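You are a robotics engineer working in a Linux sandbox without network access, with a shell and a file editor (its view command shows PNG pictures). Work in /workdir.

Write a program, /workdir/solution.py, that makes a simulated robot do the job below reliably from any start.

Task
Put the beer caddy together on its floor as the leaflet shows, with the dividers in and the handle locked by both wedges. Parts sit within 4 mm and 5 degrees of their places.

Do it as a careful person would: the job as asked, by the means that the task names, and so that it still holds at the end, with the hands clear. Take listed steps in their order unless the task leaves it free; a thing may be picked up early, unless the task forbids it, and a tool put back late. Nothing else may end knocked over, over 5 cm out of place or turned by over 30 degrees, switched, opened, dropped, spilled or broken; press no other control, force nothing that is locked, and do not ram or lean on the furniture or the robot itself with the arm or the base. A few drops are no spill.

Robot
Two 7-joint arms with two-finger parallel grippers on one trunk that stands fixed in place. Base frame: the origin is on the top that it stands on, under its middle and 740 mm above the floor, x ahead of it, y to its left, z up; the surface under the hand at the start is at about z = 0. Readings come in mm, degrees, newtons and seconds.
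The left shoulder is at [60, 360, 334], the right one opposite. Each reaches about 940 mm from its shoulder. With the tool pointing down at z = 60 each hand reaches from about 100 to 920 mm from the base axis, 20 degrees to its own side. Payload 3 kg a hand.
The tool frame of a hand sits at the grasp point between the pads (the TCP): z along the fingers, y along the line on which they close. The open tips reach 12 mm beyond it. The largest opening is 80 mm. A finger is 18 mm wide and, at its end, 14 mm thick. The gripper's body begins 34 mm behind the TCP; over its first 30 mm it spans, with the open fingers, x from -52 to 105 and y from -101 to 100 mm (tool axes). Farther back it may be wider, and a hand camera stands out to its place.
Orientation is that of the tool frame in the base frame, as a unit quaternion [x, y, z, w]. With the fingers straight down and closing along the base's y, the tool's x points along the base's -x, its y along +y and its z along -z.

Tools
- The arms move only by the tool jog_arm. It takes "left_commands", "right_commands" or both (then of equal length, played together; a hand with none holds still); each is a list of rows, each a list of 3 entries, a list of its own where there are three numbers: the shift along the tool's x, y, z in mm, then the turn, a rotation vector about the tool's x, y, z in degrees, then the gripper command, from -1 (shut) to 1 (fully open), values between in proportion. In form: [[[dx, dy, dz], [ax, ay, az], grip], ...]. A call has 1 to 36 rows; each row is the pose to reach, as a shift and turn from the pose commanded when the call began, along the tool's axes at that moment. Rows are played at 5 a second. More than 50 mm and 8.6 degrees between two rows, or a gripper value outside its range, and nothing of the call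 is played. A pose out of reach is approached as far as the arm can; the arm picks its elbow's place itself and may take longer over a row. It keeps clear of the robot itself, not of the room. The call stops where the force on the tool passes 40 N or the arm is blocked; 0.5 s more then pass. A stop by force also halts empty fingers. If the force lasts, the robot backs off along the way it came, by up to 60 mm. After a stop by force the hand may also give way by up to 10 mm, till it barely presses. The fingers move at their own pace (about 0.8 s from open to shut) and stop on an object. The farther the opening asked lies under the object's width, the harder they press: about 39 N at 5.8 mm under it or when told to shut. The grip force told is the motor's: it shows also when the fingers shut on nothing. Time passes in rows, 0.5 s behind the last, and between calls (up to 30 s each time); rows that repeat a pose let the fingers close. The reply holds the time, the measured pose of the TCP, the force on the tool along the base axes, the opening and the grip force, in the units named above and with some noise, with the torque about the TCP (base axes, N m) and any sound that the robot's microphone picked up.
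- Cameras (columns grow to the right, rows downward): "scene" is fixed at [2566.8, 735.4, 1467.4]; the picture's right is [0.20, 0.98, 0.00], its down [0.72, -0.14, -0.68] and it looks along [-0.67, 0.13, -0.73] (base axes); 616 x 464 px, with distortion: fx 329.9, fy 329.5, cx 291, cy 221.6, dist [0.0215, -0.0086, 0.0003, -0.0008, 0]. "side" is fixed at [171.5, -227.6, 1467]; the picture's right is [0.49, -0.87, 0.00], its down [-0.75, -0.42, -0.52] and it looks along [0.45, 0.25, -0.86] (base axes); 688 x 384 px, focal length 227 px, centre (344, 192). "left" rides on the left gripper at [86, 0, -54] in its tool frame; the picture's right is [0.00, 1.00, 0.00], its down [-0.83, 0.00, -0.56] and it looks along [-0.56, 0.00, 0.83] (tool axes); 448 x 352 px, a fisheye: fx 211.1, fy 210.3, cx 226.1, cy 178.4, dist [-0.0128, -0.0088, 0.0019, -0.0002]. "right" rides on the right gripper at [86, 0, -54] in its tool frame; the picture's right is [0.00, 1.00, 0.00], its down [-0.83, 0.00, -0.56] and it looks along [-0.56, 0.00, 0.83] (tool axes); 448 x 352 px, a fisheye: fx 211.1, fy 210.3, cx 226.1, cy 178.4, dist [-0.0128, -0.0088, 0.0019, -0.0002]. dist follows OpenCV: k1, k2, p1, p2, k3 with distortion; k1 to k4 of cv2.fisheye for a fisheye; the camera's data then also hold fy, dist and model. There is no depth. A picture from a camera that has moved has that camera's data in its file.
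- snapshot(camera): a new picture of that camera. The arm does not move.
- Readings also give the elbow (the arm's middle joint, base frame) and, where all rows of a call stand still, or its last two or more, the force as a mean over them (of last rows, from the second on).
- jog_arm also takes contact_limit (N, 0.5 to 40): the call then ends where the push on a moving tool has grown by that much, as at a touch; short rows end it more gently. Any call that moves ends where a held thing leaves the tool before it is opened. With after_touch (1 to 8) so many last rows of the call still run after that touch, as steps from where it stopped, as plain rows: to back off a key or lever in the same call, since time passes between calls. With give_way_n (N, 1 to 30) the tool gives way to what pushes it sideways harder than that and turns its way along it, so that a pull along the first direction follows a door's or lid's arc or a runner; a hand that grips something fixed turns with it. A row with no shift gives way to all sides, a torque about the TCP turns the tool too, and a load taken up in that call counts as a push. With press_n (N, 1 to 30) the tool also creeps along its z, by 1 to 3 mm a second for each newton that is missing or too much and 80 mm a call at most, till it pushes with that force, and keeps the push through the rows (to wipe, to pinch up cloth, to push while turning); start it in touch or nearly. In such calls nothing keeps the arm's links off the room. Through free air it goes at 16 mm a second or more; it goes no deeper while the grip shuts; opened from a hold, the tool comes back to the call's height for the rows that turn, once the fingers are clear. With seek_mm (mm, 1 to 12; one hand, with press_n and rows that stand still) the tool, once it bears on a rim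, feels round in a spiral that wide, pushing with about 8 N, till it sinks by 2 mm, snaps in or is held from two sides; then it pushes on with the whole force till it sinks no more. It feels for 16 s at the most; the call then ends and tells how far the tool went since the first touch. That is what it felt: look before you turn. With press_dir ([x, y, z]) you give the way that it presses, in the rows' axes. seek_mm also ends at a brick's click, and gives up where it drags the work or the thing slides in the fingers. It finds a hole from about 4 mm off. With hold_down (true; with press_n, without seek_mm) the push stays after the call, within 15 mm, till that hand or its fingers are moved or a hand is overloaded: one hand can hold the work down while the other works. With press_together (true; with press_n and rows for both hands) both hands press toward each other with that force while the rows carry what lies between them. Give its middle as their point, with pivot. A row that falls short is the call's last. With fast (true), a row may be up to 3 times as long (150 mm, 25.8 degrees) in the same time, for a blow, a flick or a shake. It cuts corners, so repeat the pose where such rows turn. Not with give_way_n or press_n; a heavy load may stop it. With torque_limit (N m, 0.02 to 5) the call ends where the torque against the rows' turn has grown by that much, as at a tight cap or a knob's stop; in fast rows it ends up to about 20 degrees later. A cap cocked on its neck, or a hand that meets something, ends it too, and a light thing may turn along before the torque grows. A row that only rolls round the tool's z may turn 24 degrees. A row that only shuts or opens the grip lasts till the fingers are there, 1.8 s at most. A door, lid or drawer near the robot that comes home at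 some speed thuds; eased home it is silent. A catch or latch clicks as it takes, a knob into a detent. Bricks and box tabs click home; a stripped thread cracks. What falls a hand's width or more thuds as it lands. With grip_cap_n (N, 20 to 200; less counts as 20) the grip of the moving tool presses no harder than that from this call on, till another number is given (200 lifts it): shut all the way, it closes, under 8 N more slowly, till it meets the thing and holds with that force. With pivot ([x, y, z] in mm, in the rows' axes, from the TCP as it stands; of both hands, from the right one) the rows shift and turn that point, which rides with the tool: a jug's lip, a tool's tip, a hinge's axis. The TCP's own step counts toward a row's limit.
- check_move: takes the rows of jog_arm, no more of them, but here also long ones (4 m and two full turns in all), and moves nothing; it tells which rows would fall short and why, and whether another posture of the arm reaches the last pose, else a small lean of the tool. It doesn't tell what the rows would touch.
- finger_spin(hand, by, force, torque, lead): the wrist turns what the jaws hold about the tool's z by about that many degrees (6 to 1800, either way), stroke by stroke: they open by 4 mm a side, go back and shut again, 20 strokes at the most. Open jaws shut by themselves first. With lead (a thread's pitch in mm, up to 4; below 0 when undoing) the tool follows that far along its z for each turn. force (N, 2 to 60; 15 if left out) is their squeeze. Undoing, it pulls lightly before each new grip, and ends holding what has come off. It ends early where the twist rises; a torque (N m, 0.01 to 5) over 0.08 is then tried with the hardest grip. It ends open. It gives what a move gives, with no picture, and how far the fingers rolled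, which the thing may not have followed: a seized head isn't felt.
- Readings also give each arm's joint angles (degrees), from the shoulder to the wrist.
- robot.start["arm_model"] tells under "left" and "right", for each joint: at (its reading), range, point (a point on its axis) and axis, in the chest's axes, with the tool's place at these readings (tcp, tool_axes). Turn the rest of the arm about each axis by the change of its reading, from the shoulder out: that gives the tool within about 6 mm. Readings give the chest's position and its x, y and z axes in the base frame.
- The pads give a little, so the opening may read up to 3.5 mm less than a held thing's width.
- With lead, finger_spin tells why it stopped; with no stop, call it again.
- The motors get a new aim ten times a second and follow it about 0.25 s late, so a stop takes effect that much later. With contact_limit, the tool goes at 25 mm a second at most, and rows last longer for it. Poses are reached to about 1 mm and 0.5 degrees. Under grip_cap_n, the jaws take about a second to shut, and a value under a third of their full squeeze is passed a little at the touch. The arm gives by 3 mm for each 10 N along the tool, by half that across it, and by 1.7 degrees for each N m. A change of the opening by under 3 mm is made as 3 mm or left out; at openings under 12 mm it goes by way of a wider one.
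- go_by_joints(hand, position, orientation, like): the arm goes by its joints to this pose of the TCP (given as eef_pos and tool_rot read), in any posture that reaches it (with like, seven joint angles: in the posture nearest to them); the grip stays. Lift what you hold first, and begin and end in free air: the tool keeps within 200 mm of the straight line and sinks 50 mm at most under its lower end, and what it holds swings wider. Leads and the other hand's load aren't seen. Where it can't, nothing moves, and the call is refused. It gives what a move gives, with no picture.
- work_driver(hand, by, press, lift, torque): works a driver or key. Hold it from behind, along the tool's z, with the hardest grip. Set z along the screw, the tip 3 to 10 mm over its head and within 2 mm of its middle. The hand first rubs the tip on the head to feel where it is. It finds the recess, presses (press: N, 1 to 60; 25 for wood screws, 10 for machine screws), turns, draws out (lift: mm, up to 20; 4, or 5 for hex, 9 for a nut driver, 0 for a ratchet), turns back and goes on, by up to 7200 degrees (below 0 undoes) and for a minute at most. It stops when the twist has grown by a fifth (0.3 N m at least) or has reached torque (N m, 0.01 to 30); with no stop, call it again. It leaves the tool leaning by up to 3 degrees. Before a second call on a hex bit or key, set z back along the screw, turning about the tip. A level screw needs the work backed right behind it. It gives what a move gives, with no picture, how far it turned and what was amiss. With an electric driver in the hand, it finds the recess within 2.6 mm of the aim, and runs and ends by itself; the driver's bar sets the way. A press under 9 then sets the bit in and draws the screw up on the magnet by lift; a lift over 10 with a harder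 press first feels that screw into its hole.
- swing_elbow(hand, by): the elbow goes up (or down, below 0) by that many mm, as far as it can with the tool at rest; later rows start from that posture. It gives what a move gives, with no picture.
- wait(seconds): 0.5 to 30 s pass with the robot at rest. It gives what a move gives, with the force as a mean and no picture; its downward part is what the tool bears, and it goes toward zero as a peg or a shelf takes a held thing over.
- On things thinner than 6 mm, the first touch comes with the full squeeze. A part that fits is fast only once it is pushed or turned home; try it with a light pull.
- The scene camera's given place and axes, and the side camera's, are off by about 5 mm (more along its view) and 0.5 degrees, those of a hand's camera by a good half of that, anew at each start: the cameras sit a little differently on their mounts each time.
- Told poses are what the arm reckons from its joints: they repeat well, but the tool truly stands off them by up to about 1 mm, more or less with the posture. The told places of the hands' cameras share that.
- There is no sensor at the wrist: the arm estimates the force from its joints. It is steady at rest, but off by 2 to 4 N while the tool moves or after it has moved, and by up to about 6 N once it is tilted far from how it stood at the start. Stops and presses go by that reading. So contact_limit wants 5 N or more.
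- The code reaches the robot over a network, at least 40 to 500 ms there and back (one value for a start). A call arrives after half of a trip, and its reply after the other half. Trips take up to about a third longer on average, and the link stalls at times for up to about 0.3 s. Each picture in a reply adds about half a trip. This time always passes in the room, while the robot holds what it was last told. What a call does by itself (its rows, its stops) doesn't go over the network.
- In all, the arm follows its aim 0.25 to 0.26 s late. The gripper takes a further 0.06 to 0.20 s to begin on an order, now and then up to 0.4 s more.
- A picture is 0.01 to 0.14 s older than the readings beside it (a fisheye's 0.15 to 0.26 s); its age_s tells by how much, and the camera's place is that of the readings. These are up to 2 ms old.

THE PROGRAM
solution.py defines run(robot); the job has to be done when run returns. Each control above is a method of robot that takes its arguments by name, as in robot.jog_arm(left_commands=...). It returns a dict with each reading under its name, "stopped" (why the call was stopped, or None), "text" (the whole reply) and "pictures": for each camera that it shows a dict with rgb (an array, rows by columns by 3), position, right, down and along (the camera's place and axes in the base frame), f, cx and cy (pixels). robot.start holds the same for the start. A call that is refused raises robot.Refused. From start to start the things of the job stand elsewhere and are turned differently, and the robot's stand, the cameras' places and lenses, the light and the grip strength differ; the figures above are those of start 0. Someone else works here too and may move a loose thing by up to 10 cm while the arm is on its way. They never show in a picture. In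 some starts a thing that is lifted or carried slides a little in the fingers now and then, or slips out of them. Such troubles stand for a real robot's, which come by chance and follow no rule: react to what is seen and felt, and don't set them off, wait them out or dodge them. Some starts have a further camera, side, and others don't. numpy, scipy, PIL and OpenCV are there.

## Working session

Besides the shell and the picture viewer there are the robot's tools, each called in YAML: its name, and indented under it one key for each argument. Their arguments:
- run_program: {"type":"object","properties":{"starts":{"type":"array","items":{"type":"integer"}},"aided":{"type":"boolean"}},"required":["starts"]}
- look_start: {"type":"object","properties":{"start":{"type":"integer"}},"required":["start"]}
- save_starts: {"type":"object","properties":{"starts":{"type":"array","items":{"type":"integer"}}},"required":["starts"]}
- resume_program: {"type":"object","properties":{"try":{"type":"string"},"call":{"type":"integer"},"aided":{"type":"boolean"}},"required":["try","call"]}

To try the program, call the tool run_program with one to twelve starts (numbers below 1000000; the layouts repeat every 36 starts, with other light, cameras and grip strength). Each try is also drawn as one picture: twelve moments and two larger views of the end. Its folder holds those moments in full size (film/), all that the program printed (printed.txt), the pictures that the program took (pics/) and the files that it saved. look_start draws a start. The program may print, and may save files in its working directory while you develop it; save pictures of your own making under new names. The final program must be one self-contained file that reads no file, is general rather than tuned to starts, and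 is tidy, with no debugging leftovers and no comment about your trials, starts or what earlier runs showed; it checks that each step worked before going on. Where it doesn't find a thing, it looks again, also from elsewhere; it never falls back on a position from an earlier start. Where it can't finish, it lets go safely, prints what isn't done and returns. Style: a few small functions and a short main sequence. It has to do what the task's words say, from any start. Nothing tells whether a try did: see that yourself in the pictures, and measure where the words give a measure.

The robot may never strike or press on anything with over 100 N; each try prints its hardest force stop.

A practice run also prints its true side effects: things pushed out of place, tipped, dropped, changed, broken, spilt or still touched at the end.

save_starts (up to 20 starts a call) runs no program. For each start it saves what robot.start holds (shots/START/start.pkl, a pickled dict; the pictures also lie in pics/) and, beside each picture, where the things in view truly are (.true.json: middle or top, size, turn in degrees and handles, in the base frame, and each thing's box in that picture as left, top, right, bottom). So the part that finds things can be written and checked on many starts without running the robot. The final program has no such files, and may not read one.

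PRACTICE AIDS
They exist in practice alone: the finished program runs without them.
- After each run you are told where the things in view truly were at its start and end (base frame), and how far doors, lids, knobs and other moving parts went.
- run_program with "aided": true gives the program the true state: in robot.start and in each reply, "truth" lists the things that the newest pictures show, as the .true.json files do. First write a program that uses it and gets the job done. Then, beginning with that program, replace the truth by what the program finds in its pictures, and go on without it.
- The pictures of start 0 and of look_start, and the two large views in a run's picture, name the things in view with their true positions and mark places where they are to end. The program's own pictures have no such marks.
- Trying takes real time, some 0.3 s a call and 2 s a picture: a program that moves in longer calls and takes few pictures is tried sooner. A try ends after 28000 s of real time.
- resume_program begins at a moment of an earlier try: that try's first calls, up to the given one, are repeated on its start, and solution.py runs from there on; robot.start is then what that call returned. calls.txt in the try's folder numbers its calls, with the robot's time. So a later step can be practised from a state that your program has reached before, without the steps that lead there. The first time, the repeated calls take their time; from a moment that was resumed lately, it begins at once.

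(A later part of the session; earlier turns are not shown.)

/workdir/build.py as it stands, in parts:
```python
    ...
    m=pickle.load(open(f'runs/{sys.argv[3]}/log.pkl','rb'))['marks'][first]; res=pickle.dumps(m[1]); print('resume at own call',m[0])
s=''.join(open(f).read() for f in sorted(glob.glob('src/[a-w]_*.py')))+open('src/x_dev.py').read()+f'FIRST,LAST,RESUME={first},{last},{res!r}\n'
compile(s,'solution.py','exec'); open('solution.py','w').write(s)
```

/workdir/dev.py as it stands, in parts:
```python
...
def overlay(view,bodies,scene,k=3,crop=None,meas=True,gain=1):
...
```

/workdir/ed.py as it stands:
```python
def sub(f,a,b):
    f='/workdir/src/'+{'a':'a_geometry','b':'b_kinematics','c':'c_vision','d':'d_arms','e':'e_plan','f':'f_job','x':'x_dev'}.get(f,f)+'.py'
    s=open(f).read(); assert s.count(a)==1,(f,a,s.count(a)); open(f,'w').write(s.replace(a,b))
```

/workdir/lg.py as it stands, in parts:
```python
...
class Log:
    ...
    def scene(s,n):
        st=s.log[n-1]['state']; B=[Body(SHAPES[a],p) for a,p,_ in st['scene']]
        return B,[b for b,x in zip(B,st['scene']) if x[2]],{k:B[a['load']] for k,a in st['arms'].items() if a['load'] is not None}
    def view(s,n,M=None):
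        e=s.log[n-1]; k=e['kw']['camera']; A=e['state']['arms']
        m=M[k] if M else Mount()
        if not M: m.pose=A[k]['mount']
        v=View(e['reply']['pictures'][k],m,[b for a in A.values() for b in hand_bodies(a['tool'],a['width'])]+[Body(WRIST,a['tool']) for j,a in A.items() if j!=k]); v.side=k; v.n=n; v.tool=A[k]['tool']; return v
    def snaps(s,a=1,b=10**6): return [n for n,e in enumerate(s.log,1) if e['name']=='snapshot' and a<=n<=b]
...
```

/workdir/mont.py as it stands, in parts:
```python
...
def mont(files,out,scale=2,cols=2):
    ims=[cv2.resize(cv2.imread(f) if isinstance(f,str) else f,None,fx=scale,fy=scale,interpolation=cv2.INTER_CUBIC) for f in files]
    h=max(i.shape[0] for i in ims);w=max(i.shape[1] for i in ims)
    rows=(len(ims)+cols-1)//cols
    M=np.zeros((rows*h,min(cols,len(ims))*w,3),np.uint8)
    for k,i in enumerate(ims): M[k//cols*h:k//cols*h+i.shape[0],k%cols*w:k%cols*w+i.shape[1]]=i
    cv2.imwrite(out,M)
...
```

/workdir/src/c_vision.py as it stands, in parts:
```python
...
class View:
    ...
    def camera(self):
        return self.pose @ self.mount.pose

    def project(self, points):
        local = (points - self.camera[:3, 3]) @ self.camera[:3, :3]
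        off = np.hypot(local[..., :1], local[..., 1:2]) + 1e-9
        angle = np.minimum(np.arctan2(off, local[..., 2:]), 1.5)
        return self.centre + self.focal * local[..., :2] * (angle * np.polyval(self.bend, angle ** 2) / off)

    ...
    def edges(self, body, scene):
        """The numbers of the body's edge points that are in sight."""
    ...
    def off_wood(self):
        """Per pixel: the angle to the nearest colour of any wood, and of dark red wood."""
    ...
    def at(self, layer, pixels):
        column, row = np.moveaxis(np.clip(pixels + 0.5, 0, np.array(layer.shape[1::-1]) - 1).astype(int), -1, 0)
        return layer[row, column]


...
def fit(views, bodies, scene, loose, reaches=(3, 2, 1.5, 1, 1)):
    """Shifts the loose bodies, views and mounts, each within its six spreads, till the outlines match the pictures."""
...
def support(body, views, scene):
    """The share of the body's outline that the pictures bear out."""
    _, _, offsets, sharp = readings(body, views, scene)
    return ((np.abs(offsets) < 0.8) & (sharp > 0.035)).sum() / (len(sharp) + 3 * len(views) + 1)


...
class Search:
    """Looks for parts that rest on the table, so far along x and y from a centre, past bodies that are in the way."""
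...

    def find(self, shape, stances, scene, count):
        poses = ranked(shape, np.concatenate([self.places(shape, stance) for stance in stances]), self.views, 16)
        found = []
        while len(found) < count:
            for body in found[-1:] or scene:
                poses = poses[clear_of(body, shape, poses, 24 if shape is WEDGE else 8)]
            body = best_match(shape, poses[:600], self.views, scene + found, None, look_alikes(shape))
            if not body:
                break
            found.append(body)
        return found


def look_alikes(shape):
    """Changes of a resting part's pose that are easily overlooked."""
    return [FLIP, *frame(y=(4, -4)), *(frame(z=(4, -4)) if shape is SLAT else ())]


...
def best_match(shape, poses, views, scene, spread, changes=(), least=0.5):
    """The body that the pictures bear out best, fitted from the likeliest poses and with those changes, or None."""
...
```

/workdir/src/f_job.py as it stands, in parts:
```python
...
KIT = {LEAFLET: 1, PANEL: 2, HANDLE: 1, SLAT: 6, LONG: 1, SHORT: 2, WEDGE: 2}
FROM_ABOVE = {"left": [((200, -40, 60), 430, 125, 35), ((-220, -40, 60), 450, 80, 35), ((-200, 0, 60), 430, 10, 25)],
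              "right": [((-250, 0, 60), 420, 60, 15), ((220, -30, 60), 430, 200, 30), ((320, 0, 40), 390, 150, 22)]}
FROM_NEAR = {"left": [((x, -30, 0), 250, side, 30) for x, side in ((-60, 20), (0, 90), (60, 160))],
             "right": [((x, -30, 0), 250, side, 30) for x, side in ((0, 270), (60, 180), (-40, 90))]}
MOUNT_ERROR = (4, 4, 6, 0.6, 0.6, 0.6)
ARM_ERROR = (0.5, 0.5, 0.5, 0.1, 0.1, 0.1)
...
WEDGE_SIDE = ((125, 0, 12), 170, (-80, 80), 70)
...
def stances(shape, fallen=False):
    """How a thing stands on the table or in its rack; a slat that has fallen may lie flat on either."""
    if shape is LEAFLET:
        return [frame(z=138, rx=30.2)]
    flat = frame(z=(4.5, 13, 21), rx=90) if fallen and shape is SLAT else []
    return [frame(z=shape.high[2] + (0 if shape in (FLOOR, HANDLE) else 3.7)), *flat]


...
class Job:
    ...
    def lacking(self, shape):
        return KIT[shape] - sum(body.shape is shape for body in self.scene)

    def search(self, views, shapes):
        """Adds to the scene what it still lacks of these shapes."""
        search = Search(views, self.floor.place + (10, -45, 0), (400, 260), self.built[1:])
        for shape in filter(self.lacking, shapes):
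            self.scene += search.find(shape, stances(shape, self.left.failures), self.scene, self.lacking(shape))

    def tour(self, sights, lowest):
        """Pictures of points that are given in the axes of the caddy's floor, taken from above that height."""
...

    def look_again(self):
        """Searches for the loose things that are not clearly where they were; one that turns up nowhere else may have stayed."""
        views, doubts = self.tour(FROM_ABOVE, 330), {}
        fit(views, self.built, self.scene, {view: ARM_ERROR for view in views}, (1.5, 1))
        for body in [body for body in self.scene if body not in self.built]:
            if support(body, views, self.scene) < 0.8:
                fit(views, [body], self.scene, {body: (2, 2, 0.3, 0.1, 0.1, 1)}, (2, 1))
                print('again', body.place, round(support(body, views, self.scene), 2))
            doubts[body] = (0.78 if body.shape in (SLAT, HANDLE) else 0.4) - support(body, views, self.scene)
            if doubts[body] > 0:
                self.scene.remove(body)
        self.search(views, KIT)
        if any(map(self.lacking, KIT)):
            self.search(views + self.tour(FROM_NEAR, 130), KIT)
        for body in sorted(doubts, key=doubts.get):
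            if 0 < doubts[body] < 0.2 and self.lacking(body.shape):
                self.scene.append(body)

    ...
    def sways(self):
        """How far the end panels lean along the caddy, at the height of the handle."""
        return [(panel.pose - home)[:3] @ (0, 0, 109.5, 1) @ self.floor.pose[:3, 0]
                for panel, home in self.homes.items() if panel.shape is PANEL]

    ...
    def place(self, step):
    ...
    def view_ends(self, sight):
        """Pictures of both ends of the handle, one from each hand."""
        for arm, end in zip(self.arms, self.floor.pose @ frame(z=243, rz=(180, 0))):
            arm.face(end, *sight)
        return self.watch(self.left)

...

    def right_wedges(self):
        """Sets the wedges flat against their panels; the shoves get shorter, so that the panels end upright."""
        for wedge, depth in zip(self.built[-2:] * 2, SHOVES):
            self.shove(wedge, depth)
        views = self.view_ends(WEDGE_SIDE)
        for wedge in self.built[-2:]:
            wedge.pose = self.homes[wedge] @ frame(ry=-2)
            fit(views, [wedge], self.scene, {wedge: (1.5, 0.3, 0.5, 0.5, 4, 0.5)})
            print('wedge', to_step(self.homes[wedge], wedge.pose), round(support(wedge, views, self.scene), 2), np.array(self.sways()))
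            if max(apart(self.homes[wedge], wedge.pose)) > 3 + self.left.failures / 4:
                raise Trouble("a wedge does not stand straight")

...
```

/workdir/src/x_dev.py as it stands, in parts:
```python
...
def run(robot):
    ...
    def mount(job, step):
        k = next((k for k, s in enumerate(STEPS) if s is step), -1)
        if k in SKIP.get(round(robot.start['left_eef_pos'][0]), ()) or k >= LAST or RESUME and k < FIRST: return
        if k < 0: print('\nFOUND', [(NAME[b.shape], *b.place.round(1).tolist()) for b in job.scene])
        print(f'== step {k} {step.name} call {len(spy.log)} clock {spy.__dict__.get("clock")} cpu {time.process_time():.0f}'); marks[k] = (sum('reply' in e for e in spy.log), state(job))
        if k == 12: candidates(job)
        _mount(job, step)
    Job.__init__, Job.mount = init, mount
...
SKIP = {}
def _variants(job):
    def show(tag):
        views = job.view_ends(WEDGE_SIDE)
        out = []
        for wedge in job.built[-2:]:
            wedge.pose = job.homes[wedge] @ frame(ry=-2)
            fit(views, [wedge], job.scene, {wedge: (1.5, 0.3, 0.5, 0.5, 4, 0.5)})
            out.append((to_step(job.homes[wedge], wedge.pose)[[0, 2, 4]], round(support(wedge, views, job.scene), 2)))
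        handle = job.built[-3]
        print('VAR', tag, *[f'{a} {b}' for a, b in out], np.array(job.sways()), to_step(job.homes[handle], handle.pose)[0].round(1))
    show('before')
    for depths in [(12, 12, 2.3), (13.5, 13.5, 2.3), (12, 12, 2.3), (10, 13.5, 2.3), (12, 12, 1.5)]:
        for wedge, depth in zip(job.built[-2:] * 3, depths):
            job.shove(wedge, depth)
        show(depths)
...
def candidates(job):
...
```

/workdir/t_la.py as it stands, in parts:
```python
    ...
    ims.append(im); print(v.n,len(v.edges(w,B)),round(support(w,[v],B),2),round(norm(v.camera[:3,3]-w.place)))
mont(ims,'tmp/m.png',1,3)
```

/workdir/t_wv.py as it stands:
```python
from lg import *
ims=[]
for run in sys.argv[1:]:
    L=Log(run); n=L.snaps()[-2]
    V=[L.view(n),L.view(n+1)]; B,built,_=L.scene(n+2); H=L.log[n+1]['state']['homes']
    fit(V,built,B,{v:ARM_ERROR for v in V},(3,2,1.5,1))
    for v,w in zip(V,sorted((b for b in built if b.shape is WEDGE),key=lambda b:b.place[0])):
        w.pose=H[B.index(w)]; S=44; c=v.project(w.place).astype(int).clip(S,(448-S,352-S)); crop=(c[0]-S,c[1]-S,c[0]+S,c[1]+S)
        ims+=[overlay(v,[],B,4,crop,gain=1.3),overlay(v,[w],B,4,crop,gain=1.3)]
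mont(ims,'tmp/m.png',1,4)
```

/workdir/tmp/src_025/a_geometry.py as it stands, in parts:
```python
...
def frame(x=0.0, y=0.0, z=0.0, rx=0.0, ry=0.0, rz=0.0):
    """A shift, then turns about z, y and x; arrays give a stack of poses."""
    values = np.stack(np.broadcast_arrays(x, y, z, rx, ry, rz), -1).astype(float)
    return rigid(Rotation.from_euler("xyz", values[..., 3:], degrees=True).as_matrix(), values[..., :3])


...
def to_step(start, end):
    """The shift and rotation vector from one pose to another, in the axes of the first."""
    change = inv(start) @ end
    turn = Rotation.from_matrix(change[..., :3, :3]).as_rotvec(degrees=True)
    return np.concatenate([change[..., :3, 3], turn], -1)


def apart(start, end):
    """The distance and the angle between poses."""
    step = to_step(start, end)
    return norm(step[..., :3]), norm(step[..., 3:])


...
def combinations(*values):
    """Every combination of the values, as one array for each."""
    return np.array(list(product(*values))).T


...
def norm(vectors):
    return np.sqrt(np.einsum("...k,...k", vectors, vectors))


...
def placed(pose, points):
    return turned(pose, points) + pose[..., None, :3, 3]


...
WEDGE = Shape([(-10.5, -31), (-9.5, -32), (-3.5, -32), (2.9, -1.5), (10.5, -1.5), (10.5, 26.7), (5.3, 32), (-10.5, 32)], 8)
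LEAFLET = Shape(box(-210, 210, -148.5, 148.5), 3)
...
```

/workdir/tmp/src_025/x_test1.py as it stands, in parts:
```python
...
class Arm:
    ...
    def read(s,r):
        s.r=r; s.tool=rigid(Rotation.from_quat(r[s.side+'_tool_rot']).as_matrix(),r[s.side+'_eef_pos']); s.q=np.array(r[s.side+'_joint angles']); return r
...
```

run_program:
  starts: [46,51]

```text
start 46: the program ran to its end; ended at 1956 s after 1055 calls; force stops 0; side effects: none; picture: runs/026_start46/film.png
truly, at the start (base frame, mm): end panel middle [850.0, -300.0, 145.0], turned 90.0 degrees; side slat middle [820.0, -110.0, 23.0], turned -90.0 degrees; side slat middle [782.0, -110.0, 23.0], turned -90.0 degrees; side slat middle [744.0, -110.0, 23.0], turned -90.0 degrees; short divider middle [875.0, -130.0, 49.0], turned -90.0 degrees; walnut wedge middle [730.0, -285.0, 36.0], turned 0.0 degrees; end panel middle [270.0, -300.0, 145.0], turned 90.0 degrees; side slat middle [376.0, -110.0, 23.0], turned -90.0 degrees; side slat middle [338.0, -110.0, 23.0], turned -90.0 degrees; side slat middle [267.0, -149.0, 19.0], turned -96.0 degrees; short divider middle [921.0, -130.0, 49.0], turned -90.0 degrees; walnut wedge middle [390.0, -285.0, 36.0], turned -180.0 degrees; long divider middle [225.0, -120.0, 52.0], turned -90.0 degrees; handle bar middle [574.0, 22.0, 9.0], turned 179.0 degrees; caddy leaflet middle [542.0, -427.0, 133.0], turned 179.0 degrees; caddy floor middle [560.0, -165.0, 9.0], turned 180.0 degrees
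truly, at the end (base frame, mm): end panel middle [668.0, -166.0, 143.0], turned 180.0 degrees; side slat middle [559.0, -94.0, 113.0], turned 180.0 degrees; side slat middle [559.0, -237.0, 113.0], turned 0.0 degrees; side slat middle [559.0, -237.0, 75.0], turned 0.0 degrees; short divider middle [594.0, -165.0, 63.0], turned -90.0 degrees; walnut wedge middle [684.0, -166.0, 263.0], turned 0.0 degrees; end panel middle [451.0, -165.0, 143.0], turned 0.0 degrees; side slat middle [560.0, -94.0, 37.0], turned 0.0 degrees; side slat middle [559.0, -237.0, 37.0], turned 180.0 degrees; side slat middle [559.0, -94.0, 75.0], turned 180.0 degrees; short divider middle [526.0, -165.0, 63.0], turned -90.0 degrees; walnut wedge middle [434.0, -166.0, 263.0], turned 180.0 degrees; long divider middle [560.0, -165.0, 60.0], turned 0.0 degrees; handle bar middle [558.0, -166.0, 252.0], turned 180.0 degrees
-0.9] [-0.3 -0.9 -0.3 -0.1 -0.1  0.2]
shoved left [-1.6  1.7  1.2] [-0.1  0.3 -0.3 -0.1  0.1  0.2]
VAR (10, 13.5, 2.3) [-0.1 -0.2 -0.1] 0.69 [-1.1 -0.1 -0.6] 0.77 [-2.8  0.6] -1.8
shoved left [-2.6  1.2  1.0] [-0.1 -0.2 -0.2  0.1  0.0  0.1]
shoved right [ 0.4 -0.2 -1.0] [ 0.1  0.1 -0.4  0.1 -0.1  0.1]
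shoved left [-2.2  1.2  1.4] [-0.4  0.3  0.4  0.1  0.0 -0.2]
VAR (12, 12, 1.5) [ 0.3 -0.0 -0.3] 0.68 [-1.6 -0.2 -6.9] 0.4 [-3.3  0.0] -2.8
cpu 381 
--------------------------------------------------------------------------------------------------------------------------------------------------------------------------------------------------------------------------------------------------------------------------------------------------------------------------------------------------------------------------------------------------------------------------------------------------------------------------------------------------------------------------------------------------------------------------------------------------------------------------------------------------------------------------------------------------------------------------------------------------------------------------------------------------------------------------------------------------------------------------------------------------------------------------------------------------------------------------------------------------------------------------------------------------------------------------------------------------------------------------------------------------------------------------------------------------------------------------------------------------------------------------------------------------------------------------------------------------------------------------------------------------------------------------------------------------------------------------------------------------------------------------------------------------------------------------------------------------------------------------------------------------------------------------------------------------------------------------------------------------------------------------------------------------------------------------------------------------------------------------------------------------------------------------------------------------------------------------------------------------------------------------------------------------------------------------------------------------------------------------------

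start 51: the program ran to its end; ended at 1821 s after 986 calls; force stops 0; side effects: none; picture: runs/026_start51/film.png
truly, at the start (base frame, mm): end panel middle [850.0, -300.0, 145.0], turned 90.0 degrees; side slat middle [820.0, -110.0, 23.0], turned -90.0 degrees; side slat middle [782.0, -110.0, 23.0], turned -90.0 degrees; side slat middle [744.0, -110.0, 23.0], turned -90.0 degrees; short divider middle [875.0, -130.0, 49.0], turned -90.0 degrees; walnut wedge middle [730.0, -285.0, 36.0], turned 0.0 degrees; end panel middle [270.0, -300.0, 145.0], turned 90.0 degrees; side slat middle [376.0, -110.0, 23.0], turned -90.0 degrees; side slat middle [338.0, -110.0, 23.0], turned -90.0 degrees; side slat middle [276.0, -147.0, 19.0], turned -94.0 degrees; short divider middle [921.0, -130.0, 49.0], turned -90.0 degrees; walnut wedge middle [389.0, -285.0, 36.0], turned 180.0 degrees; long divider middle [225.0, -120.0, 52.0], turned -90.0 degrees; handle bar middle [572.0, -26.0, 9.0], turned 12.0 degrees; caddy leaflet middle [537.0, -425.0, 133.0], turned -178.0 degrees; caddy floor middle [560.0, -165.0, 9.0], turned 180.0 degrees
truly, at the end (base frame, mm): end panel middle [668.0, -166.0, 143.0], turned 180.0 degrees; side slat middle [559.0, -94.0, 75.0], turned 0.0 degrees; side slat middle [559.0, -237.0, 113.0], turned 0.0 degrees; side slat middle [559.0, -237.0, 75.0], turned 0.0 degrees; short divider middle [594.0, -166.0, 63.0], turned -90.0 degrees; walnut wedge middle [685.0, -167.0, 263.0], turned 0.0 degrees; end panel middle [451.0, -165.0, 143.0], turned 0.0 degrees; side slat middle [559.0, -94.0, 37.0], turned 180.0 degrees; side slat middle [559.0, -237.0, 37.0], turned 180.0 degrees; side slat middle [559.0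, -94.0, 113.0], turned 180.0 degrees; short divider middle [526.0, -166.0, 63.0], turned -90.0 degrees; walnut wedge middle [435.0, -166.0, 263.0], turned 180.0 degrees; long divider middle [560.0, -165.0, 60.0], turned 0.0 degrees; handle bar middle [559.0, -166.0, 252.0], turned 180.0 degrees
 0.3] [-0.1 -0.8 -0.9 -0.2 -0.1 -0.1]
shoved left [-1.8  0.2  0.9] [ 0.7 -0.4 -0.3  0.1 -0.1  0.0]
VAR (10, 13.5, 2.3) [-0.1 -0.2 -1.4] 0.72 [-0.6 -0.3 -2.4] 0.59 [-1.7  0.6] -1.3
shoved left [-2.0 -0.8 -1.2] [-0.1  0.0  0.3 -0.0 -0.1  0.1]
shoved right [ 3.0 -1.5 -1.8] [ 0.1 -0.0 -0.3  0.0 -0.1 -0.1]
shoved left [-1.4  0.2  0.5] [-0.4  0.4  0.5  0.1  0.1  0.1]
VAR (12, 12, 1.5) [-0.1 -0.2 -0.0] 0.68 [-0.7 -0.2 -0.7] 0.7 [-1.1  0.0] -1.4
cpu 380 
--------------------------------------------------------------------------------------------------------------------------------------------------------------------------------------------------------------------------------------------------------------------------------------------------------------------------------------------------------------------------------------------------------------------------------------------------------------------------------------------------------------------------------------------------------------------------------------------------------------------------------------------------------------------------------------------------------------------------------------------------------------------------------------------------------------------------------------------------------------------------------------------------------------------------------------------------------------------------------------------------------------------------------------------------------------------------------------------------------------------------------------------------------------------------------------------------------------------------------------------------------------------------------------------------------------------------------------------------------------------------------------------------------------------------------------------------------------------------------------------------------------------------------------------------------------------------------------------------------------------------------------------------------------------------------------------------------------------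------------------------------------------------------------------------------------------------------------------------------------------------------------------------------------------------------------------------------------------------------------------------------------------------------------------------------------------------------------------------------------------------------------
```

```bash
cd /workdir; python dg.py '026*'; grep -h "VAR" runs/026*/printed.txt;  grep -h "CAND" runs/026*/printed.txt | tr '\n' ';'
```

```text
026_start46 [2@144] #179t [3@188] RR [4@246] RRR [8@483] hand0.39[-2,0,-2,0,0,0] placed0.62[4,0,-1,0,-1,0] [10@567] hand0.84[0,1,-6,0,0,0] [11@627] #635 stopped in row 5 (left hand): the held thing left the tool; the comman !!the part slipped out of the fingers RRR lag-0.3sw[10, 6] lag0.2sw[8, 1] lag0.3sw[9, 7] lag0.1sw[9, -1] [12@728] centre 3.0 [1.1 3.3] slid [-0.6 3.4 -0.4] 0.0 centre 0.2 [1.7 2.2] placed0.37[0,0,-1,0,0,0] #849t pressed [0.1 1.3 3.0] 0.5 [13@851] centre 0.4 [-3.3 2.2] pressed [-2.0 -0.2 10.9] 1.1 centre 0.9 [-2.8 2.2]
026_start51 [2@143] #178t [3@187] RRR [4@250] RR [5@311] R [7@425] R [10@571] hand0.78[2,0,-5,0,0,0] [11@630] lag0.2sw[8, -1] [12@676] centre -0.5 [-1.1 0.6] #780t pressed [-2.0 -0.1 2.6] -0.2 [13@782] centre -0.2 [-1.1 1.1] #822t pressed [ 0.7 -0.4 -0.3] -0.2 centre 0.2 [-1.1 1.1]
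VAR before [ 0.7 -0.2 -4.3] 0.75 [-0.8 -0.3 -0.8] 0.73 [-2.2  1.7] -1.1
VAR (12, 12, 2.3) [-0.3 -0.1 -1.1] 0.72 [-1.9 -0.1 -0.4] 0.75 [-2.8  1.7] -2.3
VAR (13.5, 13.5, 2.3) [-0.3  0.0 -0.2] 0.69 [-1.2 -0.0 -0.2] 0.73 [-2.2  1.1] -2.0
VAR (12, 12, 2.3) [-0.3 -0.1 -0.2] 0.69 [-0.8 -0.0 -4.7] 0.47 [-2.8  1.7] -1.7
VAR (10, 13.5, 2.3) [-0.1 -0.2 -0.1] 0.69 [-1.1 -0.1 -0.6] 0.77 [-2.8  0.6] -1.8
VAR (12, 12, 1.5) [ 0.3 -0.0 -0.3] 0.68 [-1.6 -0.2 -6.9] 0.4 [-3.3  0.0] -2.8
VAR before [ 0.2 -0.3 -3.1] 0.69 [ 0.1 -0.7 -3.5] 0.7 [-1.1  1.1] -0.2
VAR (12, 12, 2.3) [-0.2 -0.5 -0.9] 0.58 [-0.7 -0.5 -0.9] 0.74 [-1.1  0.6] -1.3
VAR (13.5, 13.5, 2.3) [-0.3 -0.2 -0.3] 0.66 [-0.8 -0.3 -0.2] 0.72 [-1.1  0.6] -1.4
VAR (12, 12, 2.3) [-0.1 -0.4  0.3] 0.64 [-0.5 -0.3 -1.2] 0.73 [-1.1  0.0] -1.2
VAR (10, 13.5, 2.3) [-0.1 -0.2 -1.4] 0.72 [-0.6 -0.3 -2.4] 0.59 [-1.7  0.6] -1.3
VAR (12, 12, 1.5) [-0.1 -0.2 -0.0] 0.68 [-0.7 -0.2 -0.7] 0.7 [-1.1  0.0] -1.4
CAND left 0 True 732;CAND left 1 True 735;CAND left 2 True 739;CAND left 3 False 739;CAND left 4 True 742;CAND right 0 True 746;CAND right 1 True 749;CAND right 2 True 753;CAND right 3 True 758;CAND right 4 True 762;CAND right 5 True 766;CAND right 6 True 770;CAND left 0 True 680;CAND left 1 True 683;CAND left 2 True 687;CAND left 3 False 687;CAND left 4 True 690;CAND right 0 True 694;CAND right 1 True 698;CAND right 2 True 702;CAND right 3 True 706;CAND right 4 True 709;CAND right 5 True 713;CAND right 6 True 717;
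```

```bash
cd /workdir && cat > t_wf.py <<'E'
from lg import *
import io,contextlib
ims=[]
for d in sorted(glob.glob('runs/'+sys.argv[1])):
    L=Log(d[5:]); ns=[n for n in L.snaps() if {'show','right_wedges'}&set(L.log[n-1]['where'])][::2]
    for n in ns:
        V=[L.view(n),L.view(n+1)]; B,built,_=L.scene(n+2); H=L.log[n+1]['state']['homes']
        W=[b for b in built if b.shape is WEDGE]; W.sort(key=lambda b:b.place[0]); old=[w.pose for w in W]
        for w in W: w.pose=H[B.index(w)]
        fit(V,built,B,{v:ARM_ERROR for v in V},(3,2,1.5,1)); out=[]
        for w,o in zip(W,old):
            h=H[B.index(w)]; x,t=combinations(np.arange(-4,4.1,1),range(-9,4,2)); others=set(B)-{w}
            with contextlib.redirect_stdout(io.StringIO()):
                s=best_match(WEDGE,h@frame(x,ry=t),V,others,(1.5,.5,.5,.5,3,.5),frame(ry=(3,-3)),-1)
            out.append(f'{to_step(h,o)[[0,4]].round(1)} -> {to_step(h,s.pose).round(1)} {support(s,V,others):.2f}')
        print(d[5:],n,*out)
E
python t_wf.py '02[4-6]*'; python t_wv.py 026_start46 025_start50
```

```text
024_start46 852 [ 0.2 -5.9] -> [ 0.2 -0.2 -0.4  0.2 -5.8 -0.1] 0.84 [0. 0.] -> [-1.3 -0.4 -0.3 -0.  -0.7 -0.1] 0.77
024_start46 904 [-2. -4.] -> [-2.  -0.2  0.1  0.  -3.9 -0.1] 0.69 [0. 0.] -> [-1.6 -0.3 -0.2  0.1  0.4 -0.1] 0.67
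024_start46 960 [-0.8 -4. ] -> [-0.9 -0.1 -0.4  0.  -4.  -0. ] 0.68 [0. 0.] -> [-1.6 -0.1  0.2  0.1 -1.  -0. ] 0.50
024_start46 1017 [-1.9 -3.2] -> [-1.9 -0.4 -0.1  0.1 -3.1 -0.1] 0.66 [-1.4 -0.8] -> [-1.4 -0.  -0.2 -0.1 -0.8 -0.1] 0.78
024_start47 777 [-0.7 -1. ] -> [-0.8  0.4 -0.  -0.1 -1.2 -0.1] 0.72 [-1.  -1.1] -> [-1.   0.3 -0.2 -0.1 -1.1 -0. ] 0.74
024_start48 776 [-0.9 -0.1] -> [-0.9  0.1  0.1 -0.1 -0.2 -0. ] 0.79 [-2.  -1.1] -> [-2.1  0.1 -0.3 -0.  -1.3 -0.1] 0.71
024_start49 789 [-0.4 -2.3] -> [-0.4  0.3 -0.1 -0.1 -2.3 -0.1] 0.80 [-1.5 -0.1] -> [-1.4  0.3  0.1 -0.1  0.  -0.1] 0.77
025_start50 756 [ 0.8 -3.5] -> [ 0.7  0.3  0.  -0.1 -3.5 -0.1] 0.80 [ 0.5 -3.6] -> [ 0.6  0.  -0.5  0.  -3.5 -0. ] 0.71
025_start50 785 [-0.2 -2.4] -> [-0.2  0.2 -0.  -0.1 -2.5 -0. ] 0.76 [-1.1 -1.1] -> [-1.   0.1 -0.3 -0.  -1.  -0.1] 0.73
025_start50 814 [ 0.1 -0.6] -> [ 0.   0.2  0.  -0.1 -0.7 -0. ] 0.81 [-1.1 -1. ] -> [-1.2  0.4 -0.3 -0.1 -1.3  0. ] 0.74
025_start50 843 [ 0.  -3.6] -> [ 0.   0.3 -0.2 -0.1 -3.6 -0. ] 0.81 [-1.6 -0.3] -> [-1.6  0.1 -0.1 -0.  -0.4 -0. ] 0.70
025_start50 872 [-0.4 -1.1] -> [-0.4  0.2 -0.  -0.1 -1.1 -0. ] 0.80 [-1.6 -2. ] -> [-1.6  0.1 -0.4 -0.  -2.  -0. ] 0.75
025_start50 917 [ 0.2 -2.8] -> [ 0.2  0.2 -0.2 -0.1 -2.8 -0.1] 0.75 [-1.6 -1.5] -> [-1.6  0.  -0.4 -0.  -1.6 -0.1] 0.73
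025_start50 939 [ 0.2 -2.1] -> [ 0.1  0.5 -0.2 -0.1 -2.1 -0.1] 0.78 [-2.2 -0.5] -> [-2.2  0.1 -0.2  0.  -0.4 -0. ] 0.71
025_start50 968 [-0.2 -0.9] -> [-0.2  0.3  0.1 -0.1 -0.9 -0.1] 0.80 [-1.  -0.8] -> [-0.8  0.2 -0.4 -0.1 -0.6 -0.1] 0.69
025_start50 997 [-0.  -1.5] -> [-0.   0.2 -0.1 -0.1 -1.6 -0.1] 0.79 [-0.4 -6.3] -> [-2.9  0.2 -0.3 -0.  -1.  -0.1] 0.73
026_start46 903 [ 0.7 -4.3] -> [ 0.7 -0.1 -0.2 -0.  -4.3 -0.1] 0.75 [-0.8 -0.8] -> [-0.9  0.3 -0.3 -0.3 -0.8 -0.1] 0.78
026_start46 932 [-0.3 -1.1] -> [-0.3 -0.1 -0.2  0.  -1.1 -0.1] 0.75 [-1.9 -0.4] -> [-1.9  0.1 -0.  -0.1 -0.3 -0. ] 0.75
026_start46 961 [-0.3 -0.2] -> [-0.4  0.2 -0.2 -0.  -0.2 -0. ] 0.72 [-1.2 -0.2] -> [-1.2  0.  -0.  -0.1 -0.2 -0. ] 0.73
026_start46 990 [-0.3 -0.2] -> [-0.3  0.1 -0.3  0.  -0.2 -0.1] 0.75 [-0.8 -4.7] -> [-1.7  0.1 -0.1 -0.1 -0.6 -0. ] 0.82
026_start46 1019 [-0.1 -0.1] -> [-0.1  0.4 -0.2 -0.  -0.1 -0.1] 0.73 [-1.1 -0.6] -> [-1.1  0.1 -0.1 -0.1 -0.6 -0. ] 0.77
026_start46 1048 [ 0.3 -0.3] -> [ 0.2  0.3 -0.1 -0.1 -0.3 -0.1] 0.74 [-1.6 -6.9] -> [-2.6  0.1 -0.4 -0.1 -0.5 -0. ] 0.75
026_start51 834 [ 0.2 -3.1] -> [ 0.2  0.2 -0.6 -0.1 -3.2 -0.1] 0.65 [ 0.1 -3.5] -> [ 0.4 -0.2 -0.6  0.  -3.2 -0. ] 0.71
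026_start51 863 [-0.2 -0.9] -> [-0.1  0.1 -0.  -0.  -1.  -0.1] 0.70 [-0.7 -0.9] -> [-0.7 -0.2 -0.5  0.1 -0.9 -0. ] 0.77
026_start51 892 [-0.3 -0.3] -> [-0.3  0.1 -0.5 -0.  -0.3 -0.1] 0.73 [-0.8 -0.2] -> [-0.8 -0.2 -0.2  0.  -0.2 -0.1] 0.72
026_start51 921 [-0.1  0.3] -> [-0.2  0.2 -0.3 -0.  -0.2 -0.1] 0.68 [-0.5 -1.2] -> [-0.4 -0.3 -0.3  0.  -1.1 -0. ] 0.78
026_start51 950 [-0.1 -1.4] -> [-0.1  0.1 -0.3 -0.1 -1.4 -0.1] 0.70 [-0.6 -2.4] -> [-0.6 -0.4 -0.4  0.1 -2.3 -0.1] 0.60
026_start51 979 [-0.1 -0. ] -> [-0.1  0.3 -0.2 -0.1 -0.2 -0.1] 0.67 [-0.7 -0.7] -> [-0.8 -0.5 -0.2 -0.  -0.6 -0. ] 0.76
```

```bash
cd /workdir && python - <<'E'
from ed import sub
sub('f','SHOVES = (12, 12, 2.3)','SHOVES = (13, 13, 3)')
sub('f','''        """Sets the wedges flat against their panels; the shoves get shorter, so that the panels end upright."""''','''        """Sets the wedges flat against their panels, which give way within their play; a last short shove sets those upright."""''')
sub('f','''        views = self.view_ends(WEDGE_SIDE)
        for wedge in self.built[-2:]:
            wedge.pose = self.homes[wedge] @ frame(ry=-2)
            fit(views, [wedge], self.scene, {wedge: (1.5, 0.3, 0.5, 0.5, 4, 0.5)})
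            print('wedge', to_step(self.homes[wedge], wedge.pose), round(support(wedge, views, self.scene), 2), np.array(self.sways()))
            if max(apart(self.homes[wedge], wedge.pose)) > 3 + self.left.failures / 4:
''','''        views, (x, tilt) = self.view_ends(WEDGE_SIDE), combinations(range(-4, 5), range(-9, 4, 2))
        for wedge in self.built[-2:]:
            seen = best_match(WEDGE, wedge.pose @ frame(x, ry=tilt), views, set(self.scene) - {wedge},
                              (1.5, 0.5, 0.5, 0.5, 3, 0.5), frame(ry=(3, -3)), 0.35)
            print('\\nwedge', seen and (to_step(wedge.pose, seen.pose), round(support(seen, views, set(self.scene) - {wedge}), 2)), np.array(self.sways()))
            if not seen or max(apart(wedge.pose, seen.pose)) > 3 + self.left.failures / 4:
''')
E
cat > t_la3.py <<'E'
from lg import *
import io,contextlib,re
ims=[]
for run in ('026_start46','026_start51'):
    L=Log(run); C={a[0]+k:int(n) for a,k,ok,n in re.findall(r'CAND (\w+) (\d) (\w+) (\d+)',open(L.dir+'/printed.txt').read()) if ok=='True'}
    top=L.snaps(max(C.values())+1)[:6]; B,built,_=L.scene(top[0]); V={k:L.view(n) for k,n in C.items()}; T=[L.view(n) for n in top]
    fit(T,built,B,{v:ARM_ERROR for v in T},(1.5,1))
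    W=sorted((b for b in B if b.shape is WEDGE),key=lambda b:b.place[0])
    for k,v in V.items():
        print(run,k,[(len(v.edges(w,B)),round(float(support(w,[v],B)),2),round(norm(v.camera[:3,3]-w.place)),round(float((v.at(v.off_wood[1],v.project(placed(w.pose,WEDGE.core[WEDGE.core[:,2]>0])))*300<4).mean()),1)) for w in W])
        if run.endswith('46'):
            im=overlay(v,[],B,1,gain=1.3)
            for w in W: cv2.circle(im,tuple(v.project(w.place).astype(int).tolist()),25,(0,255,0),1)
            cv2.putText(im,k,(5,20),0,.7,(0,255,255),2); ims.append(im)
    for keys in (list(V),['l0','l2','l4','r1','r3','r5'],['l1','l2','l4','r0','r3','r4'],['l1','l2','l4','r2','r4','r6']):
        scene=built+[b for b in B if b.shape is LEAFLET]
        f=Search(T+[V[k] for k in keys],built[0].place+(10,-45,0),(400,260),built[1:]).find(WEDGE,stances(WEDGE),scene,2); print(keys,[b.place.round() for b in f])
mont(ims,'tmp/m.png',1,3)
E
python t_la3.py
```

```text
026_start46 l0 [(37, 0.71, 368, 1.0), (0, 0.0, 548, 1.0)]
026_start46 l1 [(49, 0.23, 279, 1.0), (0, 0.0, 539, 1.0)]
026_start46 l2 [(0, 0.0, 490, 0.1), (10, 0.0, 428, 0.3)]
026_start46 l4 [(0, 0.0, 502, 0.6), (0, 0.0, 502, 0.0)]
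026_start46 r0 [(44, 0.17, 326, 1.0), (0, 0.0, 355, 0.0)]
026_start46 r1 [(26, 0.33, 267, 1.0), (38, 0.12, 438, 1.0)]
026_start46 r2 [(30, 0.15, 266, 1.0), (38, 0.36, 461, 1.0)]
026_start46 r3 [(0, 0.0, 365, 0.0), (26, 0.23, 221, 1.0)]
026_start46 r4 [(40, 0.2, 439, 1.0), (43, 0.0, 220, 1.0)]
026_start46 r5 [(13, 0.12, 420, 1.0), (43, 0.45, 226, 1.0)]
026_start46 r6 [(0, 0.0, 503, 0.0), (37, 0.8, 345, 1.0)]
[0.44, 0.43, 0.42] ['l0', 'l1', 'l2', 'l4', 'r0', 'r1', 'r2', 'r3', 'r4', 'r5', 'r6'] []
[0.56, 0.55, 0.53] [0.42, 0.34, 0.21] ['l0', 'l2', 'l4', 'r1', 'r3', 'r5'] [array([ 389., -284.,   36.])]
[0.41, 0.38, 0.32] ['l1', 'l2', 'l4', 'r0', 'r3', 'r4'] []
[0.44, 0.43, 0.41] ['l1', 'l2', 'l4', 'r2', 'r4', 'r6'] []
026_start51 l0 [(37, 0.61, 370, 1.0), (0, 0.0, 547, 1.0)]
026_start51 l1 [(49, 0.64, 281, 1.0), (0, 0.0, 537, 0.4)]
026_start51 l2 [(0, 0.0, 493, 0.1), (13, 0.76, 429, 1.0)]
026_start51 l4 [(0, 0.0, 501, 0.0), (0, 0.0, 499, 0.0)]
026_start51 r0 [(42, 0.74, 327, 1.0), (0, 0.0, 351, 0.0)]
026_start51 r1 [(30, 0.68, 225, 1.0), (8, 0.67, 418, 1.0)]
026_start51 r2 [(30, 0.62, 266, 1.0), (38, 0.62, 457, 1.0)]
026_start51 r3 [(0, 0.0, 263, 0.0), (38, 0.76, 258, 1.0)]
026_start51 r4 [(5, 0.33, 414, 1.0), (39, 0.77, 219, 1.0)]
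026_start51 r5 [(18, 0.64, 416, 1.0), (39, 0.49, 227, 1.0)]
026_start51 r6 [(0, 0.0, 443, 0.0), (37, 0.8, 279, 1.0)]
[0.66, 0.66, 0.65] [0.66, 0.65, 0.64] ['l0', 'l1', 'l2', 'l4', 'r0', 'r1', 'r2', 'r3', 'r4', 'r5', 'r6'] [array([ 730., -285.,   36.]), array([ 389., -285.,   36.])]
[0.66, 0.65, 0.62] [0.63, 0.62, 0.51] ['l0', 'l2', 'l4', 'r1', 'r3', 'r5'] [array([ 389., -285.,   36.]), array([ 730., -284.,   36.])]
[0.66, 0.66, 0.65] [0.64, 0.63, 0.63] ['l1', 'l2', 'l4', 'r0', 'r3', 'r4'] [array([ 730., -285.,   36.]), array([ 389., -284.,   36.])]
[0.64, 0.64, 0.64] [0.58, 0.58, 0.56] ['l1', 'l2', 'l4', 'r2', 'r4', 'r6'] [array([ 730., -285.,   36.]), array([ 389., -284.,   36.])]
```

```bash
cd /workdir && cat > t_la4.py <<'E'
from lg import *
import re
ims=[]
L=Log('026_start46'); C={a[0]+k:int(n) for a,k,ok,n in re.findall(r'CAND (\w+) (\d) (\w+) (\d+)',open(L.dir+'/printed.txt').read()) if ok=='True'}
B,built,_=L.scene(C['l0']); W=sorted((b for b in B if b.shape is WEDGE),key=lambda b:b.place[0])
print([to_step(np.eye(4),w.pose) for w in W])
for k,j in (('l1',0),('r0',0),('r2',0),('r3',1),('r4',1),('r5',1)):
    v=L.view(C[k]); w=W[j]; S=40; c=v.project(w.place).astype(int).clip(S,(448-S,352-S)); crop=(c[0]-S,c[1]-S,c[0]+S,c[1]+S)
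    ims.append(overlay(v,[w]+built,B,4,crop,gain=2)); p=v.pose; s0=support(w,[v],B)
    fit([v],built,B,{v:ARM_ERROR},(3,2,1.5,1)); print(k,to_step(p,v.pose),round(s0,2),round(support(w,[v],B),2))
    ims.append(overlay(v,[w]+built,B,4,crop,gain=2))
mont(ims,'tmp/m.png',1,4)
E
python t_la4.py
```

```text
[array([ 389.35, -283.73,   35.84,    0.03,   -0.01, -179.79]), array([ 730.41, -284.59,   35.83,   -0.  ,    0.  ,   -1.55])]
l1 [-0.95 -1.16 -0.32  0.15 -0.11 -0.09] 0.23 0.66
r0 [-3.1   0.49 -0.07  0.17 -0.05 -0.1 ] 0.17 0.54
r2 [-0.66  0.51 -0.33 -0.17 -0.01 -0.1 ] 0.15 0.74
r3 [ 0.2  -0.24 -0.52 -0.03  0.08  0.01] 0.23 0.23
r4 [-1.03  0.63 -0.07 -0.07 -0.13  0.1 ] 0.0 0.17
r5 [ 0.45 -1.84  1.    0.15  0.09  0.07] 0.45 0.36
```

View /workdir/tmp/m.png

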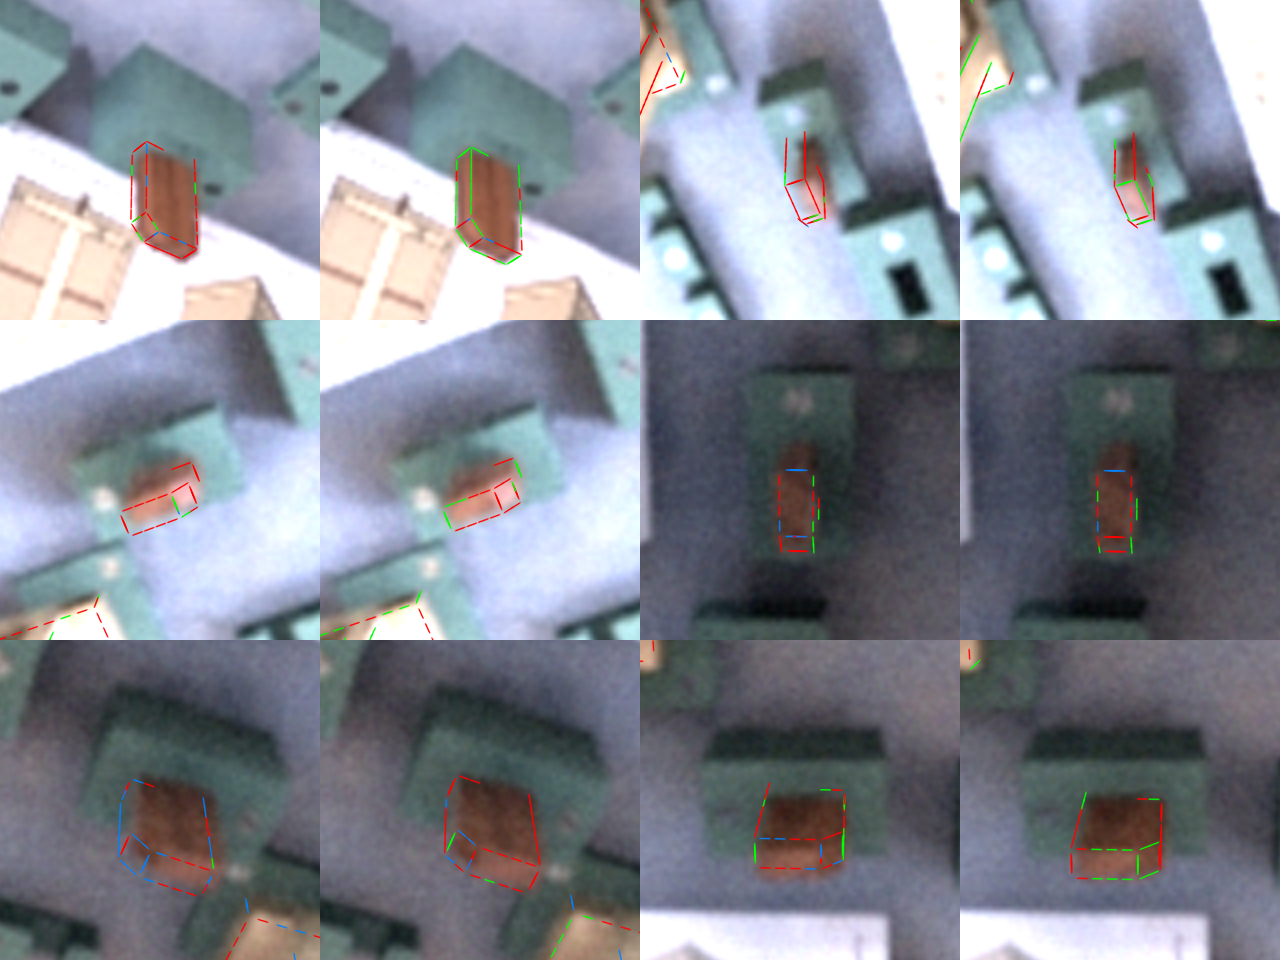

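```bash
cd /workdir && cat > t_la3.py <<'E'
from lg import *
import io,contextlib,re
for run in ('026_start46','026_start51'):
    L=Log(run); C={a[0]+k:int(n) for a,k,ok,n in re.findall(r'CAND (\w+) (\d) (\w+) (\d+)',open(L.dir+'/printed.txt').read()) if ok=='True'}
    top=L.snaps(max(C.values())+1)[:6]; B,built,_=L.scene(top[0]); V={k:L.view(n) for k,n in C.items()}; T=[L.view(n) for n in top]
    A=T+list(V.values()); fit(A,built,B,{v:ARM_ERROR for v in A},(2,1.5,1))
    for keys in ([],list(V),['l0','l2','l4','r1','r3','r5'],['l0','l1','l4','r2','r5','r6'],['l0','l2','l4','r2','r5','r6'],['l0','l2','l4','r1','r3','r6'],['l0','l2','l4','r1','r5','r6']):
        scene=built+[b for b in B if b.shape is LEAFLET]
        f=Search(T+[V[k] for k in keys],built[0].place+(10,-45,0),(400,260),built[1:]).find(WEDGE,stances(WEDGE),scene,2); print(keys,[to_step(np.eye(4),b.pose)[[0,1,5]].round() for b in f])
E
python t_la3.py
```

```text
[0.63, 0.63, 0.63] [0.32, 0.31, 0.25] [] [array([ 389., -284.,  180.])]
[0.6, 0.6, 0.59] [0.46, 0.38, 0.32] ['l0', 'l1', 'l2', 'l4', 'r0', 'r1', 'r2', 'r3', 'r4', 'r5', 'r6'] [array([ 389., -284.,  180.])]
[0.6, 0.6, 0.59] [0.45, 0.39, 0.26] ['l0', 'l2', 'l4', 'r1', 'r3', 'r5'] [array([ 389., -284., -179.])]
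[0.64, 0.63, 0.63] [0.47, 0.46, 0.45] ['l0', 'l1', 'l4', 'r2', 'r5', 'r6'] [array([ 389., -284.,  180.])]
[0.63, 0.63, 0.63] [0.47, 0.47, 0.44] ['l0', 'l2', 'l4', 'r2', 'r5', 'r6'] [array([ 389., -284., -178.])]
[0.59, 0.59, 0.59] [0.47, 0.38, 0.3] ['l0', 'l2', 'l4', 'r1', 'r3', 'r6'] [array([ 389., -284.,  180.])]
[0.6, 0.6, 0.59] [0.48, 0.37, 0.31] ['l0', 'l2', 'l4', 'r1', 'r5', 'r6'] [array([ 389., -284., -179.])]
[0.71, 0.71, 0.71] [0.42, 0.37, 0.21] [] [array([ 388., -284.,  179.])]
[0.67, 0.66, 0.66] [0.64, 0.64, 0.64] ['l0', 'l1', 'l2', 'l4', 'r0', 'r1', 'r2', 'r3', 'r4', 'r5', 'r6'] [array([ 389., -284., -179.]), array([ 730., -285.,    0.])]
[0.67, 0.67, 0.67] [0.61, 0.6, 0.48] ['l0', 'l2', 'l4', 'r1', 'r3', 'r5'] [array([ 389., -284., -180.]), array([ 730., -284.,    0.])]
[0.68, 0.68, 0.68] [0.57, 0.57, 0.55] ['l0', 'l1', 'l4', 'r2', 'r5', 'r6'] [array([ 389., -284., -180.]), array([ 730., -285.,    2.])]
[0.68, 0.67, 0.66] [0.57, 0.57, 0.56] ['l0', 'l2', 'l4', 'r2', 'r5', 'r6'] [array([ 389., -284., -179.]), array([ 730., -285.,    2.])]
[0.66, 0.66, 0.66] [0.64, 0.64, 0.63] ['l0', 'l2', 'l4', 'r1', 'r3', 'r6'] [array([ 389., -284.,  180.]), array([ 730., -285.,    0.])]
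[0.67, 0.67, 0.67] [0.58, 0.58, 0.56] ['l0', 'l2', 'l4', 'r1', 'r5', 'r6'] [array([ 389., -284., -180.]), array([ 730., -284.,    0.])]
```

```bash
cd /workdir && python - <<'E'
from ed import sub
sub('f','''MOUNT_ERROR =''','''BY_THE_ENDS = {"left": [((-200, -60, 30), 260, 80, 35), ((210, -50, 30), 260, 100, 40), ((0, 170, 0), 300, 90, 20)],
               "right": [((-180, -110, 30), 220, 90, 20), ((180, -110, 30), 220, 90, 20), ((300, 30, 30), 260, 150, 25)]}
MOUNT_ERROR =''')
sub('f','''        views, doubts = self.tour(FROM_ABOVE, 330), {}
        fit(views, self.built, self.scene, {view: ARM_ERROR for view in views}, (1.5, 1))
''','''        views, doubts = self.lined_up(self.tour(FROM_ABOVE, 330)), {}
''')
sub('f','''            self.search(views + self.tour(FROM_NEAR, 130), KIT)
''','''            self.search(views + self.lined_up(self.tour(BY_THE_ENDS, 130)), KIT)
''')
sub('f','''    def look_again(self):
''','''    def lined_up(self, views):
        """The views, with the arms' small errors taken out by a fit to the caddy."""
        fit(views, self.built, self.scene, {view: ARM_ERROR for view in views}, (2, 1.5, 1))
        return views

    def look_again(self):
''')
sub('f','''        for shape in filter(self.lacking, shapes):
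            self.scene += search.find(shape, stances(shape, self.left.failures), self.scene, self.lacking(shape))
''','''        failures = self.left.failures
        for shape in filter(self.lacking, shapes):
            self.scene += search.find(shape, stances(shape, failures), self.scene, self.lacking(shape), 0.5 - 0.02 * failures)
''')
sub('c','def find(self, shape, stances, scene, count):','def find(self, shape, stances, scene, count, least=0.5):')
sub('c','None, look_alikes(shape))','None, look_alikes(shape), least)')
s=open('src/x_dev.py').read()
s=s[:s.index('def _variants')].replace("        if k == 12: candidates(job)\n","")
open('src/x_dev.py','w').write(s)
E
grep -n "print(" src/[a-g]_*.py | cut -c1-150; sed -n '/def look_again/,/def puts/p' src/f_job.py; awk 'length>130' src/[a-g]_*.py | wc -l
```

```text
src/c_vision.py:294:    print(np.sort(list(shares.values())[1:])[::-1][:3].round(2).tolist(), end=' ')
src/f_job.py:150:                print('again', body.place, round(support(body, views, self.scene), 2))
src/f_job.py:191:        print('pick', arm.side, part.place, 'moved', to_step(part.pose, seen.pose))
src/f_job.py:207:            print('width', arm.width, 'force', arm.force)
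src/f_job.py:247:        print('in hand', round(support(part, views, others), 2), to_step(expected, part.pose), round(gain, 2))
src/f_job.py:310:            print('stop', stop[:3, 3], 'nudge', nudge[:3, 3], free, pressed, 'lag', lag.round(1), 'sway', np.array(self.sways()), 'of
src/f_job.py:345:        print('placed', to_step(goal, part.pose), round(support(part, views, self.scene), 2), np.array(self.sways()))
src/f_job.py:360:        print('pressed', arm.force, depth.round(1))
src/f_job.py:371:            print('righting', to_step(self.homes[divider], divider.pose))
src/f_job.py:406:            print('centre', off.round(1), np.array(self.sways()))
src/f_job.py:413:            print('slid', hold.arm.force, apart(middle, hold.arm.aim)[0].round(1))
src/f_job.py:427:        print('shoved', hold.arm.side, hold.arm.force, to_step(against, hold.arm.tool))
src/f_job.py:439:            print('\nwedge', seen and (to_step(wedge.pose, seen.pose), round(support(seen, views, set(self.scene) - {wedge}), 2)), np
src/f_job.py:454:                print('TROUBLE', trouble)
src/g_main.py:14:        print(f"Stopped because {trouble}. Not done: {', '.join(step.name for step in to_do) or 'squaring handle and wedges'}.")
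    def look_again(self):
        """Searches for the loose things that are not clearly where they were; one that turns up nowhere else may have stayed."""
        views, doubts = self.lined_up(self.tour(FROM_ABOVE, 330)), {}
        for body in [body for body in self.scene if body not in self.built]:
            if support(body, views, self.scene) < 0.8:
                fit(views, [body], self.scene, {body: (2, 2, 0.3, 0.1, 0.1, 1)}, (2, 1))
                print('again', body.place, round(support(body, views, self.scene), 2))
            doubts[body] = (0.78 if body.shape in (SLAT, HANDLE) else 0.4) - support(body, views, self.scene)
            if doubts[body] > 0:
                self.scene.remove(body)
        self.search(views, KIT)
        if any(map(self.lacking, KIT)):
            self.search(views + self.lined_up(self.tour(BY_THE_ENDS, 130)), KIT)
        for body in sorted(doubts, key=doubts.get):
            if 0 < doubts[body] < 0.2 and self.lacking(body.shape):
                self.scene.append(body)

    def puts(self, step, part, arms, choice=None):
25
```

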